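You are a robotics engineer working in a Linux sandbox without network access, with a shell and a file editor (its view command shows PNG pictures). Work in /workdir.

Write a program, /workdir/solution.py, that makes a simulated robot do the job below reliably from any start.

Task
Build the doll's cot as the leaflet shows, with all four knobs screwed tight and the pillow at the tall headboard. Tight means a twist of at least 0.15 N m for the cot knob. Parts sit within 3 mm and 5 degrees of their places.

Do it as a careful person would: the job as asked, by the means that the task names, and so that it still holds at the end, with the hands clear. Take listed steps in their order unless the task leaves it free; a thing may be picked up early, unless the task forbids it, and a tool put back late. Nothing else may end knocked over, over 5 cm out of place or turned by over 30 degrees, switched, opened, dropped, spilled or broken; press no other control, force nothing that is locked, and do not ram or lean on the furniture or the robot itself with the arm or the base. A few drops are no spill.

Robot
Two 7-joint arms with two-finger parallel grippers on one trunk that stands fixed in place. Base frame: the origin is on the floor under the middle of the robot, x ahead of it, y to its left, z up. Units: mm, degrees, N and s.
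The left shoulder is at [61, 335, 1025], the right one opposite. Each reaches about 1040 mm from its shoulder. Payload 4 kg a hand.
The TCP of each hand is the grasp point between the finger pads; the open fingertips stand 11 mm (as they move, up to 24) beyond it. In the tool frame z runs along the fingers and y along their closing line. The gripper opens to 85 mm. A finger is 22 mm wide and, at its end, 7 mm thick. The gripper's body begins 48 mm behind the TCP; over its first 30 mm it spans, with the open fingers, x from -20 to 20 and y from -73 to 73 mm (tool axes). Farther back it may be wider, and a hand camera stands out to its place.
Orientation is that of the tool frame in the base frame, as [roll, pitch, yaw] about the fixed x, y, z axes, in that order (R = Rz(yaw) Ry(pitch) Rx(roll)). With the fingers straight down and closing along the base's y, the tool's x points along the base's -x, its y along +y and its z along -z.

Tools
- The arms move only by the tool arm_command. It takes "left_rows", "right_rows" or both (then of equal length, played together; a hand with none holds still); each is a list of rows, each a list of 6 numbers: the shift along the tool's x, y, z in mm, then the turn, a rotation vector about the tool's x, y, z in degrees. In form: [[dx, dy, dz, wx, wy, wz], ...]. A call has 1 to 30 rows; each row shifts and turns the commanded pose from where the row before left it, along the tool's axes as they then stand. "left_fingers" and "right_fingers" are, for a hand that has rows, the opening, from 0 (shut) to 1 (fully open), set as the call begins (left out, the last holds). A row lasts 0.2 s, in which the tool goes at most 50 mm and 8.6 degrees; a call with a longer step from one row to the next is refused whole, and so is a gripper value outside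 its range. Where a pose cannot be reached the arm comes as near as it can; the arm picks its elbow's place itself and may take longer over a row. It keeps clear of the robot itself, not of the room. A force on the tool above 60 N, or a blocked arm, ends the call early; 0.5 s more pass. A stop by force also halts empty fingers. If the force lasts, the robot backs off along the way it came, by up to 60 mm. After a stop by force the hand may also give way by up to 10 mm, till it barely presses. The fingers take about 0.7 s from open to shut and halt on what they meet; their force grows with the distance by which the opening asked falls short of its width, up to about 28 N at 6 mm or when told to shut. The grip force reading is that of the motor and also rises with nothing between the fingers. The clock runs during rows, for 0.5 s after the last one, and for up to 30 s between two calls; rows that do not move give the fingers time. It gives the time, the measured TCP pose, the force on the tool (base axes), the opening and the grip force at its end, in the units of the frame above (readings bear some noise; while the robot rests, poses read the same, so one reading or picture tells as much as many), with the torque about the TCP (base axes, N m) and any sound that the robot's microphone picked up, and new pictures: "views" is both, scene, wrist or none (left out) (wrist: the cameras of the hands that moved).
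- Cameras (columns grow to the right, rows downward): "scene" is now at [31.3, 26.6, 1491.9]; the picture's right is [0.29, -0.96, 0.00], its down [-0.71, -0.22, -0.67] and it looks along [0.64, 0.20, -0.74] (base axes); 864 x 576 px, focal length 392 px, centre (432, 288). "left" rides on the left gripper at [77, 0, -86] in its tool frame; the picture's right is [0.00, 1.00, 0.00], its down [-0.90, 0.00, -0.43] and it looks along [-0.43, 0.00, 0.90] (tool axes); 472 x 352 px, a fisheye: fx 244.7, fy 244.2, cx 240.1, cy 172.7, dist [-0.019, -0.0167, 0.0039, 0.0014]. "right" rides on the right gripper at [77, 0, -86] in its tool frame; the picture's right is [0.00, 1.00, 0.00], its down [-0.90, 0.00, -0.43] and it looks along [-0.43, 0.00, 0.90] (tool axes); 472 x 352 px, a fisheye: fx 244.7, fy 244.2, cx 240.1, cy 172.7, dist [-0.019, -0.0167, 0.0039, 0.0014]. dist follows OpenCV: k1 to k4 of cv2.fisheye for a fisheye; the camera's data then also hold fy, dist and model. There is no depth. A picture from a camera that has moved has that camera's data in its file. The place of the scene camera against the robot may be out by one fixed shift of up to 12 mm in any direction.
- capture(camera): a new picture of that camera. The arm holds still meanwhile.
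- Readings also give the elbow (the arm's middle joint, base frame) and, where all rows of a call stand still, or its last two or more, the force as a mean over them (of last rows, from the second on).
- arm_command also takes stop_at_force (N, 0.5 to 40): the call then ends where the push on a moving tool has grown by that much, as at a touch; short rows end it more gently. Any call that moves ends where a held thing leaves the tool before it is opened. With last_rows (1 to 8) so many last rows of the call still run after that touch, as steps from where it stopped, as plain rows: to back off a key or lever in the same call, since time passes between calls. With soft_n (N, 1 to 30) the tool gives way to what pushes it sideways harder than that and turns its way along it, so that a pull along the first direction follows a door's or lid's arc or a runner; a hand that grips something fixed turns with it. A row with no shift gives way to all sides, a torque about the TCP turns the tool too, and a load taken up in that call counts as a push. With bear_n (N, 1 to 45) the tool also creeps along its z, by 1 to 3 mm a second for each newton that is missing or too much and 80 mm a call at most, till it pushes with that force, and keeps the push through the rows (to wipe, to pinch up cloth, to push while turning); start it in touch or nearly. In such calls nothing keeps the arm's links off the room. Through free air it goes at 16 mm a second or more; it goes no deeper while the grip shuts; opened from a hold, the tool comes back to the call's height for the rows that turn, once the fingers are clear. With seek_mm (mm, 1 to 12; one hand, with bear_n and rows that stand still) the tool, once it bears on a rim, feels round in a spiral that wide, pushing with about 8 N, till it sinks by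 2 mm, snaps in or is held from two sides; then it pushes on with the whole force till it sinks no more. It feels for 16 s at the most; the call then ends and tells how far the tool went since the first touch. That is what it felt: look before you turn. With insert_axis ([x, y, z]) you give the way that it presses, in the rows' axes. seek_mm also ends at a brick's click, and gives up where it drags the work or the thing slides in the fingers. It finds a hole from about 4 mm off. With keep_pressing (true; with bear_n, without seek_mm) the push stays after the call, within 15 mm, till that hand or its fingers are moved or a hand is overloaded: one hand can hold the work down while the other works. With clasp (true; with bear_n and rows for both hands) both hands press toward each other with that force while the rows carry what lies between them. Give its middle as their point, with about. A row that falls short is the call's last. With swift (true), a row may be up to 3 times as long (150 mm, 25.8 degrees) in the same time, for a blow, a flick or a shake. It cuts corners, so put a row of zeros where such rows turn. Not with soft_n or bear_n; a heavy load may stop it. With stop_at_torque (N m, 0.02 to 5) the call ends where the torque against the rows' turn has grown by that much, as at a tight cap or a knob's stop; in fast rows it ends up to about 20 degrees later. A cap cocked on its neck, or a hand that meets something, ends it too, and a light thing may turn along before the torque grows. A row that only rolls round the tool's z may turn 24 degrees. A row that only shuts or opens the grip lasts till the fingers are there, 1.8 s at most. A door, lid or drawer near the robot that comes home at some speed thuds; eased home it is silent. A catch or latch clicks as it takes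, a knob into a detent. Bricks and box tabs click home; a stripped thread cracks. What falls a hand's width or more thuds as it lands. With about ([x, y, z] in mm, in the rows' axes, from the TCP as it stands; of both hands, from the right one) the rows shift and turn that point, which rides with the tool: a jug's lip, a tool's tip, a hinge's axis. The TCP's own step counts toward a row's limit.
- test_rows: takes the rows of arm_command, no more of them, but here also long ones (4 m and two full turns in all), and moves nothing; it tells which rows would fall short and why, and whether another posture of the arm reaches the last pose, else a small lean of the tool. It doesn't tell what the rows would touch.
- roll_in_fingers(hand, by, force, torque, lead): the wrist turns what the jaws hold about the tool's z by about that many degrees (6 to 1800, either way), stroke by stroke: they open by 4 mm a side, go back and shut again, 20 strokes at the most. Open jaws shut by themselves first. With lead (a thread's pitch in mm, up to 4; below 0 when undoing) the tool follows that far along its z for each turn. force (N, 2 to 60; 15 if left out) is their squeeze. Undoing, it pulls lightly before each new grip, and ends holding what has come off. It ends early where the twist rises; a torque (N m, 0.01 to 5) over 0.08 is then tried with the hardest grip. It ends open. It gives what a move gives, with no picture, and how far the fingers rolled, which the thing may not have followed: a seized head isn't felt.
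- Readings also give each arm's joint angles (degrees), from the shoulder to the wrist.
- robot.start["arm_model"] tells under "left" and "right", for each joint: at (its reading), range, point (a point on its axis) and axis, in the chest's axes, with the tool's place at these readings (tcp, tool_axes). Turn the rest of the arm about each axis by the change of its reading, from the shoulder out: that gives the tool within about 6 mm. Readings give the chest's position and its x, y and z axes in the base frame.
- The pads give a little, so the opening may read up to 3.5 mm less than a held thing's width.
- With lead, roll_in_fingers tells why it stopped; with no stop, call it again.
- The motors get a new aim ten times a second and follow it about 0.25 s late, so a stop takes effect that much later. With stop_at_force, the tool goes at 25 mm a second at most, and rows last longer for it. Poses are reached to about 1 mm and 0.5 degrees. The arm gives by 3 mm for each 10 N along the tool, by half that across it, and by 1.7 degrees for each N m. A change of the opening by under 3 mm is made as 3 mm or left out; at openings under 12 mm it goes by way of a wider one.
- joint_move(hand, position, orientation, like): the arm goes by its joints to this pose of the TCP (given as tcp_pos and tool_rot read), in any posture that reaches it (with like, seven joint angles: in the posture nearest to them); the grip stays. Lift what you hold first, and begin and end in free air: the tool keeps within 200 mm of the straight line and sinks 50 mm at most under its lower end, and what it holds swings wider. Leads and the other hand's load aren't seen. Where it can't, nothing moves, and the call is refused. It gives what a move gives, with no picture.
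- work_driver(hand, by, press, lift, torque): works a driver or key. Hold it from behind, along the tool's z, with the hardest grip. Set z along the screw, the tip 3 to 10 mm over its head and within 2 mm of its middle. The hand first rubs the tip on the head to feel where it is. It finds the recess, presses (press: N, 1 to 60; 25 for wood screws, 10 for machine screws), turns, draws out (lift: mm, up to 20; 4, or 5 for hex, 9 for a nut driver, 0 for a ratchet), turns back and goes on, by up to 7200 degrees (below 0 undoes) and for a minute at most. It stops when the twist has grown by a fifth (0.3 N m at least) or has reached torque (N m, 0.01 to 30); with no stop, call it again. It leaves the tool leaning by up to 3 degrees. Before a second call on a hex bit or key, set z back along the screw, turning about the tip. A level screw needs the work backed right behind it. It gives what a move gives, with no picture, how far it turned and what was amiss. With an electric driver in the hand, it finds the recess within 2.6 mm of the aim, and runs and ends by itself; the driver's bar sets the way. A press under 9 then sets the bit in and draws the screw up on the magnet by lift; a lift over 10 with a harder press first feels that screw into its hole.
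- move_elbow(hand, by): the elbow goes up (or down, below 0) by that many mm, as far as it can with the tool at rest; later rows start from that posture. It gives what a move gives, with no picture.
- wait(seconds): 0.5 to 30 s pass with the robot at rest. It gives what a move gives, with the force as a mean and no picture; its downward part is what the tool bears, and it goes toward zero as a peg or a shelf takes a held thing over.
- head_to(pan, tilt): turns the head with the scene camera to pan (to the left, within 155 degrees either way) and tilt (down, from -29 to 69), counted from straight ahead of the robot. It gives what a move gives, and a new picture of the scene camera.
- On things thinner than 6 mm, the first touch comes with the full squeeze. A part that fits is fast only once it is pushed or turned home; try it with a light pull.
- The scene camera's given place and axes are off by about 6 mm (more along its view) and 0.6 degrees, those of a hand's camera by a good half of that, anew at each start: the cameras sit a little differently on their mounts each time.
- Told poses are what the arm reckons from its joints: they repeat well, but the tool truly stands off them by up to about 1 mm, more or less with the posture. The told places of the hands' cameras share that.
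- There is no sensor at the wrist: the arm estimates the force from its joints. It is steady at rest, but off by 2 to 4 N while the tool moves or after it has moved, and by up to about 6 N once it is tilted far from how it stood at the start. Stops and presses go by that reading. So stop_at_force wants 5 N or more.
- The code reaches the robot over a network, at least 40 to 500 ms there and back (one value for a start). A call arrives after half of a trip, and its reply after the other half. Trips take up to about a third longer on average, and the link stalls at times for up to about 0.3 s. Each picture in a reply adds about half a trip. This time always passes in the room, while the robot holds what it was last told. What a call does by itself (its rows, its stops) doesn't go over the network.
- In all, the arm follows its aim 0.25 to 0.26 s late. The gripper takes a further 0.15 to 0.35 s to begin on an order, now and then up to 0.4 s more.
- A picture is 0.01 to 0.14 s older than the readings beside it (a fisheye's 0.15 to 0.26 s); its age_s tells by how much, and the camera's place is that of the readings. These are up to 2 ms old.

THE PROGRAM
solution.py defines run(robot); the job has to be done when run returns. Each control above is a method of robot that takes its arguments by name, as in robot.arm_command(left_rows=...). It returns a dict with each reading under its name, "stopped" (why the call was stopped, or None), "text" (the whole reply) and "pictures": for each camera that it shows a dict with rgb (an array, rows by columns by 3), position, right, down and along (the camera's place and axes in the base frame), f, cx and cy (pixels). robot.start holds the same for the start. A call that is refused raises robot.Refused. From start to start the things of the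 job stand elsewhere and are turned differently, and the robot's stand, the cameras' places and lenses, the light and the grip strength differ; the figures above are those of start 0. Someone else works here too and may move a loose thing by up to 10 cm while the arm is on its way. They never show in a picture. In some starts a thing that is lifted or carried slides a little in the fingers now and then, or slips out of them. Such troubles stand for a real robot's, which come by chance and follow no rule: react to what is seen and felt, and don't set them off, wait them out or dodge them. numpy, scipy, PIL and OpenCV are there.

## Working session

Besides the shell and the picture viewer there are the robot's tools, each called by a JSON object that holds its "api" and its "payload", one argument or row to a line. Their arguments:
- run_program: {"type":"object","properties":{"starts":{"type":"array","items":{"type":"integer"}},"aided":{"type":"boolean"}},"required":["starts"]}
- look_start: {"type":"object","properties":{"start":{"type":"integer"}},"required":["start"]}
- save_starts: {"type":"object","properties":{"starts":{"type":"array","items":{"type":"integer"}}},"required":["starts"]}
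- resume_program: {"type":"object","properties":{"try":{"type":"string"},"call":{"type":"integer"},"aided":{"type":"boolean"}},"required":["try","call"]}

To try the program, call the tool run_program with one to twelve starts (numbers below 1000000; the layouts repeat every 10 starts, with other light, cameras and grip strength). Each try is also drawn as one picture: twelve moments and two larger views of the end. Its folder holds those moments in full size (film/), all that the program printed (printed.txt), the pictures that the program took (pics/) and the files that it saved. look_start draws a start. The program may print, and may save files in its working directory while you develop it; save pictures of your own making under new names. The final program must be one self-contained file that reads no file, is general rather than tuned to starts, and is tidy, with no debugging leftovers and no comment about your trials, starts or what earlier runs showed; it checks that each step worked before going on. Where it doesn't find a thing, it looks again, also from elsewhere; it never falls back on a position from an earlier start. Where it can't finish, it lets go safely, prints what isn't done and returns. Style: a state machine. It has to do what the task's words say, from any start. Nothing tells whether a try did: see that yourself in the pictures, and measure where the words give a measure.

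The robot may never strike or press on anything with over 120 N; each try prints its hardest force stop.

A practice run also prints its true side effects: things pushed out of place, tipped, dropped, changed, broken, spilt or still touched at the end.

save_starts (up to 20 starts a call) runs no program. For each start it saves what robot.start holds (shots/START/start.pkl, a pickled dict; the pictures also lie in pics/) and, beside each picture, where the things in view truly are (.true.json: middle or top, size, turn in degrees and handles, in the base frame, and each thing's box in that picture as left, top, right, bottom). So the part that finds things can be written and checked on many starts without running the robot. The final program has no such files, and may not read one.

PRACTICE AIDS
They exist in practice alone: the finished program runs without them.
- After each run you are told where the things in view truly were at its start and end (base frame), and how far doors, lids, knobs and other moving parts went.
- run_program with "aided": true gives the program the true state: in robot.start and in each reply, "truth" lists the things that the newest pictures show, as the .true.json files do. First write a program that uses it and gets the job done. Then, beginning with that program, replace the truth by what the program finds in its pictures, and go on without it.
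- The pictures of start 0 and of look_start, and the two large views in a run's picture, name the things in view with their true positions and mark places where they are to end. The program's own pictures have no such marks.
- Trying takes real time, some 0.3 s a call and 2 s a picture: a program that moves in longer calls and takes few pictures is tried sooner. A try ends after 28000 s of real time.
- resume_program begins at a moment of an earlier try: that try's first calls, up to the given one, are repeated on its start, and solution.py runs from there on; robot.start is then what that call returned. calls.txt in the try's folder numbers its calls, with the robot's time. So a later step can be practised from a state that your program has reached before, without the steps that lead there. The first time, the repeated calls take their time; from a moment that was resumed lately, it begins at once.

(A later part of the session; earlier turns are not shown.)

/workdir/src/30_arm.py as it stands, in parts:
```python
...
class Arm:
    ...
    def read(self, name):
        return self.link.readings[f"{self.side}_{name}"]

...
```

```bash
cd /workdir && cat > dev/t56.py <<'EOF'
import glob,re,sys,collections
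import numpy as np
# margins: fit supports by caller, highs by state
S=collections.defaultdict(list); H=collections.defaultdict(list); N=collections.defaultdict(list)
for d in sorted(sum([glob.glob(f'/workdir/runs/{r}_*') for r in sys.argv[1:]],[])):
    src='';st='';n=0;cnt=0
    for line in open(d+'/trace.txt'):
        w=line.split()
        if w and w[0].isdigit(): n=int(w[0]); src=w[4]
        elif '## == ' in line:
            if cnt: N[st].append((cnt,d[-7:],n))
            st=w[-1]; cnt=0
        elif w and w[0]=='fit':
            if 'find' in src or 'seek' in src or 'calib' in src or 'overview' in src: continue
            name=line.split('fit ')[1].split(' s=')[0]; s=float(line.split(' s=')[1].split()[0])
            S[(st,name,src.split('<')[1])].append((s,d[-7:],n))
        elif '## high' in line:
            cnt+=1; H[st].append(float(line.split('[')[1].split(']')[0].split()[2]))
for k,v in sorted(S.items()):
    v.sort(); print(k,len(v),'med',v[len(v)//2][0],' '.join(f'{s}({d[-2:]}:{n})' for s,d,n in v[:5]))
for k,v in N.items(): print(k,collections.Counter(c for c,_,_ in v),sorted(v)[-3:])
EOF
python dev/t56.py 048
```

```text
('bring_near', 'cot', 'hover') 13 med 0.99 0.84(t3:126) 0.86(48:142) 0.96(66:167) 0.98(22:109) 0.99(t1:110)
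('clear_way', 'knob', 'take') 7 med 1.0 1.0(t3:66) 1.0(48:62) 1.0(48:82) 1.0(57:67) 1.0(65:70)
('clear_way', 'rail', 'take') 26 med 1.0 0.0(66:70) 1.0(t1:31) 1.0(t1:49) 1.0(t3:31) 1.0(t3:47)
('fetch_board', 'footboard', 'take') 15 med 0.97 0.0(54:84) 0.94(49:92) 0.94(65:84) 0.95(57:83) 0.96(t3:80)
('fetch_board', 'headboard', 'take') 15 med 0.96 0.11(51:142) 0.95(t3:146) 0.95(48:161) 0.96(t3:169) 0.96(49:155)
('fetch_knob', 'knob', 'take') 56 med 1.0 1.0(t1:424) 1.0(t1:544) 1.0(t1:669) 1.0(t1:789) 1.0(t3:458)
('fetch_pillow', 'pillow', 'take') 14 med 1.0 0.87(57:965) 0.9(51:916) 0.95(t1:925) 0.95(52:944) 1.0(t1:941)
('fetch_rail', 'rail', 'take') 24 med 1.0 0.99(49:393) 0.99(49:421) 1.0(t1:369) 1.0(t1:400) 1.0(t3:384)
('fetch_spindle', 'rack', 'fetch_spindle') 97 med 0.97 0.82(22:310) 0.84(49:344) 0.84(49:370) 0.84(54:339) 0.86(66:395)
('hand_over', 'footboard', 'hand_over') 12 med 0.91 0.81(60:73) 0.83(52:82) 0.84(51:74) 0.85(t3:88) 0.86(22:76)
('hand_over', 'headboard', 'hand_over') 12 med 0.91 0.85(60:131) 0.87(48:173) 0.88(57:179) 0.89(t1:135) 0.89(52:145)
('lay_pillow', 'cot', 'hover') 11 med 0.96 0.91(57:972) 0.92(49:1013) 0.92(60:921) 0.95(51:943) 0.95(54:1026)
('nudge', 'cot', 'hover') 44 med 0.92 0.87(60:932) 0.88(66:1011) 0.89(49:1034) 0.89(66:997) 0.9(49:1026)
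('nudge', 'pillow', 'hover') 44 med 1.0 1.0(t1:965) 1.0(t1:974) 1.0(t1:981) 1.0(t1:989) 1.0(t3:1020)
('press_board', 'cot', 'hover') 37 med 1.0 0.95(60:98) 0.96(60:163) 0.97(65:183) 0.98(t3:208) 0.98(49:130)
('screw', 'cot', 'hover') 47 med 0.94 0.83(60:620) 0.84(48:941) 0.84(57:932) 0.87(22:631) 0.89(49:530)
('set_board', 'cot', 'hover') 37 med 0.99 0.0(t3:100) 0.72(t3:104) 0.74(48:121) 0.81(66:145) 0.93(60:148)
('set_board', 'cot', 'plug') 12 med 0.99 0.71(t3:107) 0.75(66:148) 0.8(48:123) 0.97(57:113) 0.98(t1:91)
('set_board', 'footboard', 'plug') 12 med 1.0 0.79(60:89) 0.86(49:118) 0.92(66:148) 0.94(48:123) 1.0(t1:91)
('set_board', 'headboard', 'hover') 12 med 0.96 0.89(57:196) 0.92(49:180) 0.93(60:148) 0.95(65:168) 0.96(t3:194)
('set_knob', 'cot', 'hover') 61 med 0.95 0.19(22:906) 0.2(22:873) 0.23(22:884) 0.28(22:862) 0.28(22:895)
('set_knob', 'cot', 'plug') 53 med 0.97 0.8(48:847) 0.84(49:595) 0.86(54:643) 0.88(49:895) 0.88(54:659)
('set_knob', 'knob', 'plug') 53 med 0.83 0.0(t1:436) 0.0(t3:468) 0.0(t3:483) 0.0(22:436) 0.0(22:681)
('set_rail', 'cot', 'hover') 24 med 0.98 0.9(49:430) 0.95(54:447) 0.96(22:405) 0.96(51:384) 0.96(57:440)
('set_rail', 'cot', 'plug') 24 med 0.96 0.84(60:365) 0.92(54:421) 0.93(22:369) 0.93(49:405) 0.93(51:387)
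('set_rail', 'rail', 'plug') 24 med 0.95 0.83(60:388) 0.86(48:439) 0.86(65:440) 0.88(t1:417) 0.89(22:408)
('set_spindle', 'cot', 'hover') 96 med 0.98 0.82(60:182) 0.86(60:247) 0.87(60:204) 0.88(49:330) 0.9(22:212)
('set_spindle', 'cot', 'plug') 96 med 0.96 0.77(60:227) 0.84(22:235) 0.85(t3:265) 0.86(60:185) 0.87(49:333)
('set_spindle', 'spindle', 'plug') 96 med 1.0 1.0(t1:191) 1.0(t1:217) 1.0(t1:243) 1.0(t1:266) 1.0(t1:287)
('show_board', 'footboard', 'show_board') 12 med 0.96 0.93(52:90) 0.94(t1:83) 0.94(t3:96) 0.95(49:111) 0.96(48:117)
('show_board', 'headboard', 'show_board') 12 med 0.82 0.78(t1:143) 0.8(22:144) 0.8(60:139) 0.8(66:200) 0.81(65:159)
set_board Counter({1: 24}) [(1, 'start65', 178), (1, 'start66', 157), (1, 'start66', 219)]
set_spindle Counter({1: 96}) [(1, 'start66', 372), (1, 'start66', 393), (1, 'start66', 416)]
set_rail Counter({2: 7, 1: 6, 4: 4, 9: 2, 11: 1, 6: 1, 3: 1, 8: 1, 13: 1}) [(9, 'start48', 464), (11, '_start3', 421), (13, 'start65', 427)]
set_knob Counter({1: 53}) [(1, 'start66', 684), (1, 'start66', 808), (1, 'start66', 933)]
```

```bash
cd /workdir && cat > dev/t57.py <<'EOF'
import glob,re,sys
import numpy as np
for d in sorted(sum([glob.glob(f'/workdir/runs/{r}_*') for r in sys.argv[1:]],[])):
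    lines=open(d+'/trace.txt').read().split('\n'); out=[]
    M=lambda l: eval(l[l.index(' M [')+3:l.index(' op ')])[2]
    for i,l in enumerate(lines):
        if '## hard' in l:
            out.append((float(l.split()[-1]),M(lines[i-3]),M(lines[i-2]),M(lines[i-1]),M(lines[i+1])))
    if not out: continue
    o=np.array(out)
    # true yaw of listed knobs from engagement to end
    K={}
    for l in lines:
        if 'truth' in l:
            for j,m in enumerate(re.findall(r'knob\((\d+),(-?\d+),(\d+)\)@([-\d.]+)/',l)):
                x,y,z,yaw=map(float,m)
                if z>880: K.setdefault((x>620,y>265),[]).append((z,yaw))
    base=[float(m) for l in lines if 'truth' in l for m in re.findall(r'base\([^)]*\)@([-\d.]+)',l)]
    past=[round((v[0][1]-v[-1][1]+180)%360-180) for v in K.values() if v[0][0]>886]
    print(d[-11:],'grip',o[:,0].mean().round(1),'hard-open',(o[:,3]-o[:,4]).round(2),'hard-before',(o[:,3]-o[:,1]).round(2),'past',past)
EOF
python dev/t57.py 040 048
```

```text
040_start40 grip 27.8 hard-open [0.29 0.02 0.2  0.06] hard-before [0.   0.01 0.38 0.08] past [38, 38]
040_start45 grip 36.9 hard-open [0.31 0.33 0.4  0.4 ] hard-before [0.49 0.24 0.57 0.45] past [48, 53]
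040_start46 grip 43.6 hard-open [0.39 0.45 0.36 0.48] hard-before [0.22 0.46 0.49 0.5 ] past [45, 59]
040_start47 grip 43.0 hard-open [0.38 0.36 0.47 0.44] hard-before [0.4  0.59 0.22 0.62] past [57, 41]
040_start48 grip 43.8 hard-open [0.19 0.4  0.24 0.38] hard-before [0.39 0.44 0.13 0.03] past [52, 47]
040_start49 grip 27.0 hard-open [0.29 0.26 0.3 ] hard-before [0.25 0.23 0.35] past [39, 50, -1]
040_start50 grip 42.0 hard-open [0.12 0.29 0.43 0.13] hard-before [0.15 0.21 0.42 0.2 ] past [44, 60]
040_start51 grip 32.8 hard-open [0.28 0.26 0.34 0.26] hard-before [0.2  0.23 0.32 0.18] past [40, 44]
040_start52 grip 37.8 hard-open [0.4  0.39 0.3  0.25] hard-before [0.65 0.3  0.36 0.19] past [46, 40]
040_start53 grip 44.5 hard-open [0.39 0.25 0.36 0.43] hard-before [0.36 0.24 0.4  0.45] past [62, 62]
040_start54 grip 39.6 hard-open [0.35 0.31 0.42 0.23] hard-before [0.54 0.42 0.44 0.15] past [39, 61]
040_start56 grip 24.6 hard-open [0.04 0.09 0.17 0.13] hard-before [ 0.12  0.2  -0.01  0.16] past [37, 37]
/048_start1 grip 22.8 hard-open [0.31 0.2  0.23 0.06] hard-before [0.36 0.22 0.11 0.22] past [35, 39]
048_start22 grip 30.7 hard-open [0.36 0.43 0.36] hard-before [0.35 0.39 0.33] past [-152, 19, -26]
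/048_start3 grip 24.9 hard-open [0.22 0.08 0.12 0.28] hard-before [0.15 0.08 0.08 0.34] past [70, 37]
048_start48 grip 43.8 hard-open [0.13 0.31 0.29 0.38] hard-before [0.28 0.47 0.21 0.66] past [53, 48]
048_start49 grip 26.8 hard-open [0.24 0.27 0.34 0.23] hard-before [0.21 0.26 0.3  0.23] past [38, 46]
048_start51 grip 33.0 hard-open [0.21 0.31 0.33 0.25] hard-before [0.29 0.21 0.4  0.39] past [37, 44]
048_start52 grip 37.6 hard-open [0.3  0.38 0.27 0.3 ] hard-before [0.36 0.42 0.36 0.34] past [44, 43]
048_start54 grip 39.6 hard-open [0.33 0.22 0.28 0.18] hard-before [0.34 0.19 0.32 0.33] past [39, 54]
048_start57 grip 27.7 hard-open [0.21 0.21 0.32 0.15] hard-before [0.27 0.17 0.44 0.13] past [33, 43]
048_start60 grip 25.8 hard-open [0.29 0.04 0.15 0.22] hard-before [0.18 0.16 0.24 0.1 ] past [39, 32]
048_start65 grip 34.7 hard-open [0.31 0.51 0.24 0.34] hard-before [0.36 0.56 0.15 0.19] past [53, 48]
048_start66 grip 38.6 hard-open [0.34 0.38 0.47 0.18] hard-before [0.37 0.39 0.33 0.03] past [51, 43]
```

```bash
cd /workdir && for d in runs/048_*; do echo "${d:9}"; awk '/## == /{st=$3; if(st=="set_rail")printf "\n   "} /## high/&&st=="set_rail"{s=$0; sub(/.*high \[ */,"",s); sub(/\].*/,"",s); gsub(/ +/,",",s); printf "%s  ", s} /rail slid/{printf "slid%s ",$4}' $d/trace.txt; echo; done | grep -v '^$'
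```

```text
start1
   slid-0.4 0.4,-0.6,19.,  -0.1,-0.5,-0.,  
   slid-0.6 0.2,-0.1,0.7  
start22
   slid-0.4 0.1,0.1,7.5  0.2,1.7,9.8  -1.1,-1.4,7.9  2.1,0.1,8.2  -1.2,0.7,8.2  -0.9,-1.3,7.9  1.,0.3,8.,  -1.3,0.6,8.1  0.4,-0.4,-0.,  
   slid-0.5 -0.3,-0.4,15.3  -0.6,-0.8,0.7  
start3
   slid-0.7 -0.6,-0.4,7.5  0.9,1.4,10.2  -0.5,-0.9,8.,  1.2,-0.1,8.1  -1.,1.3,11.4  -1.1,1.2,6.5  1.2,2.,8.6  -1.9,0.1,7.4  0.5,-1.3,7.3  0.1,1.7,8.9  -1.3,-1.2,-1.,  
   slid-0.7 0.2,0.3,8.,  0.1,1.,8.4  -0.7,-1.3,7.9  0.5,0.3,7.8  -0.6,0.9,8.,  -0.6,-0.6,0.3  
start48
   slid-0.1 -0.1,0.,0.3  
   slid-0.7 0.,0.4,8.4  0.1,1.6,8.5  -0.9,-0.8,8.3  1.2,0.1,8.,  -0.9,0.6,8.2  -0.4,-1.,8.,  0.7,0.9,8.3  -1.,-0.1,8.1  0.7,-1.,0.2  
start49
   slid-0.6 -0.1,-0.7,22.9  -0.2,0.6,15.2  -0.5,0.4,0.3  
   slid0.0 -0.3,0.3,-0.2  
start51
   slid-0.5 -0.6,-0.3,0.4  
   slid-0.3 0.6,0.3,7.8  -0.1,1.,8.,  -0.9,-0.9,7.8  1.2,0.1,-0.3  
start52
   slid-0.6 -0.1,0.4,15.5  -0.5,0.3,0.5  
   slid-0.6 -0.,-0.4,15.5  -0.1,-0.3,0.4  
start54
   slid-0.8 -0.,-0.,7.5  0.6,1.6,11.8  0.2,2.2,5.5  1.2,-0.1,0.3  
   slid-0.6 -0.2,0.,8.4  0.2,1.9,7.7  -1.1,-0.9,8.,  0.8,-0.1,8.1  -0.6,1.2,8.4  0.1,-2.5,6.2  0.7,1.2,8.4  -0.7,1.3,0.1  
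start57
   slid-0.2 -0.1,-0.9,0.1  
   slid-0.9 0.1,0.3,15.4  0.1,-0.5,0.7  
start60
   slid-0.5 0.2,-0.1,7.3  0.3,0.9,0.2  
   slid-0.8 -0.8,-0.1,15.8  -0.5,-0.2,0.8  
start65
   slid-0.5 0.6,-0.1,7.9  -0.2,1.9,5.4  -1.2,-0.8,7.9  2.1,-0.2,8.,  -1.2,0.6,8.,  -0.1,-1.3,8.2  0.9,1.,7.8  -1.1,-0.,7.8  0.9,-0.5,8.2  0.6,0.9,7.4  -1.5,-0.8,7.8  1.6,0.2,7.7  -1.,0.5,-0.,  
   slid-0.5 0.2,-0.4,8.3  0.5,2.3,11.5  0.1,1.7,8.5  1.,0.3,-0.1  
start66
   slid-0.6 0.4,-0.1,8.2  -0.6,1.3,9.9  -0.7,-0.7,7.9  1.6,-0.2,-0.,  
   slid-0.5 -0.2,-0.5,0.6  
```

```bash
cd /workdir && cat build.sh && cat dev/tail.py && wc -l src/*
```

```text
#!/bin/bash
# build.sh [experiment-file]: dev build with logging
cd /workdir
cat src/*.py dev/tail.py > solution.py
if [ -n "$1" ]; then cat "$1" >> solution.py; else printf 'def dev_run(job):\n    job.run()\n' >> solution.py; fi
python -m py_compile solution.py && echo built


# ================================================================ dev harness
import pickle, sys, traceback, time
np.set_printoptions(precision=2, suppress=True, linewidth=200)
LOG, DEV = [], dict(n=0, truth=[])
_call = Link.call
def where_from():
    f, names = sys._getframe(2), []
    while f and len(names) < 7:
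        if f.f_code.co_name not in ('rows', 'run', '<listcomp>', '<module>', 'dev_run'): names.append(f.f_code.co_name)
        if f.f_code.co_name == 'run': break
        f = f.f_back
    return '<'.join(names)
def dev_call(self, name, **a):
    DEV['n'] += 1
    r = _call(self, name, **a)
    src = where_from()
    if r.get('truth') is not None and r.get('pictures'): DEV['truth'] = r['truth']
    q = self.readings
    with open('trace.txt', 'a') as f:
        side = a.get('hand') or a.get('camera') or ('left' if 'left_rows' in a else 'right')
        s = side if side != 'scene' else 'left'
        opts = {k: v for k, v in a.items() if not k.endswith('_rows') and k not in ('hand', 'position', 'orientation', 'like', 'camera')}
        extra = {k: v for k, v in r.items() if not k.startswith(('stopped', 'left j', 'right j', 'left_', 'right_', 'chest', 'head', 'text', 'truth', 'pictures')) and k != 't'}
        print(DEV['n'], q['t'], side[0], name[:5], src, opts or '', 'p', q[s + '_tcp_pos'], 'r', q[s + '_tool_rot'], 'F', q[s + '_force'], 'M', q[s + '_torque'], 'op', q[s + '_opening'], q[s + '_grasp_force'],
              'j', [round(j) for j in q[s + '_joint angles']], r.get('stopped') or '', extra or '', file=f)
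        if r.get('pictures') and r.get('truth'):
            print('     truth', ' '.join(f"{t['name'][4:8]}({t['centre'][0]:.0f},{t['centre'][1]:.0f},{t['centre'][2]:.0f})@{t.get('yaw')}/{t.get('tilt')}" for t in r['truth'] if t['name'].startswith('cot')), file=f)
    for cam, pic in (r.get('pictures') or {}).items():
        with open('log.pkl', 'ab') as f:
            pickle.dump((DEV['n'], src, cam, dict(pic), {k: v for k, v in q.items() if k not in ('pictures', 'arm_model')}, r.get('truth')), f)
    return r
Link.call = dev_call
def note(self, *a):
    if (DEV.get('loud') and not ({'slid','in hand'} & {x for x in a if isinstance(x,str)})) or a[0] in ('TROUBLE', 'LOST'): print(f"[{DEV['n']} {self.link.readings['t']}]", *[str(x)[:150] for x in a])
    with open('trace.txt', 'a') as f: print('  ##', *a, file=f)
    if a[0] == 'LOST': self.link.call('capture', camera='scene')
Job.note = note
class P(pickle.Pickler):
    def persistent_id(self, o): return [k for k, v in globals().items() if v is o][0] if isinstance(o, Part) else None
class U(pickle.Unpickler):
    def persistent_load(self, k): return globals()[k]
_step = Job.step
def dev_step(self):
    if DEV.get('until') and DEV['until'](): snapshot(self); self.state = 'end'; return
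    if self.state != 'choose': snapshot(self); self.note('==', self.state)
    return _step(self)
Job.step = dev_step
_fit = fit
def fit(views, part, pose, *a, **k):
    T, s = _fit(views, part, pose, *a, **k)
    with open('trace.txt', 'a') as f: print(f'     fit {part.name} s={s:.2f} at {at(T)} yaw {yaw_of(T):.2f} d {untwist(inv(pose) @ T)}', file=f)
    return T, s
def snapshot(job):
    d = {k: v for k, v in job.__dict__.items() if k not in ('link', 'left', 'right')}
    d['arms'] = [{k: v for k, v in a.__dict__.items() if k != 'link'} for a in (job.left, job.right)]
    with open('states.pkl', 'ab') as f: P(f).dump((DEV['n'], d))
def restore(job, run, call):
    f = open(f'/workdir/runs/{run}/states.pkl', 'rb'); best = None
    while True:
        try: n, d = U(f).load()
        except EOFError: break
        if n <= call or best is None: best = (n, d)
    print('restored state of call', best[0])
    d = best[1]; l, r = d.pop('arms'); job.left.__dict__.update(l); job.right.__dict__.update(r); job.__dict__.update(d)
    DEV['n'] = call
def run(robot):
    job = Job(robot)
    try:
        dev_run(job)
    except Exception:
        traceback.print_exc(file=sys.stdout)
    with suppress(Exception): snapshot(job)
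    print('END', job.undone())
def resume(job, *runs):
    t, best = job.link.readings['t'], []
    for run in runs:
        for line in open(f'/workdir/runs/{run}/trace.txt'):
            w = line.split()
            if w and w[0].isdigit() and abs(float(w[1]) - t) < 30:
                p = eval(line[line.index(' p [') + 3:line.index(' r [')])
                best.append((norm(np.subtract(p, job.link.readings[('left' if w[2] != 'r' else 'right') + '_tcp_pos'])) + abs(float(w[1]) - t) / 2, run, int(w[0])))
    miss, run, n = min(best)
    restore(job, run, n); job.troubles.clear(); print(run, n, job.state, round(miss, 2))
def until(job, test):
    DEV['until'] = test
    job.run()
  115 src/00_geometry.py
  174 src/10_parts.py
  223 src/20_vision.py
  189 src/30_arm.py
  295 src/40_job.py
  603 src/50_states.py
 1599 total
```

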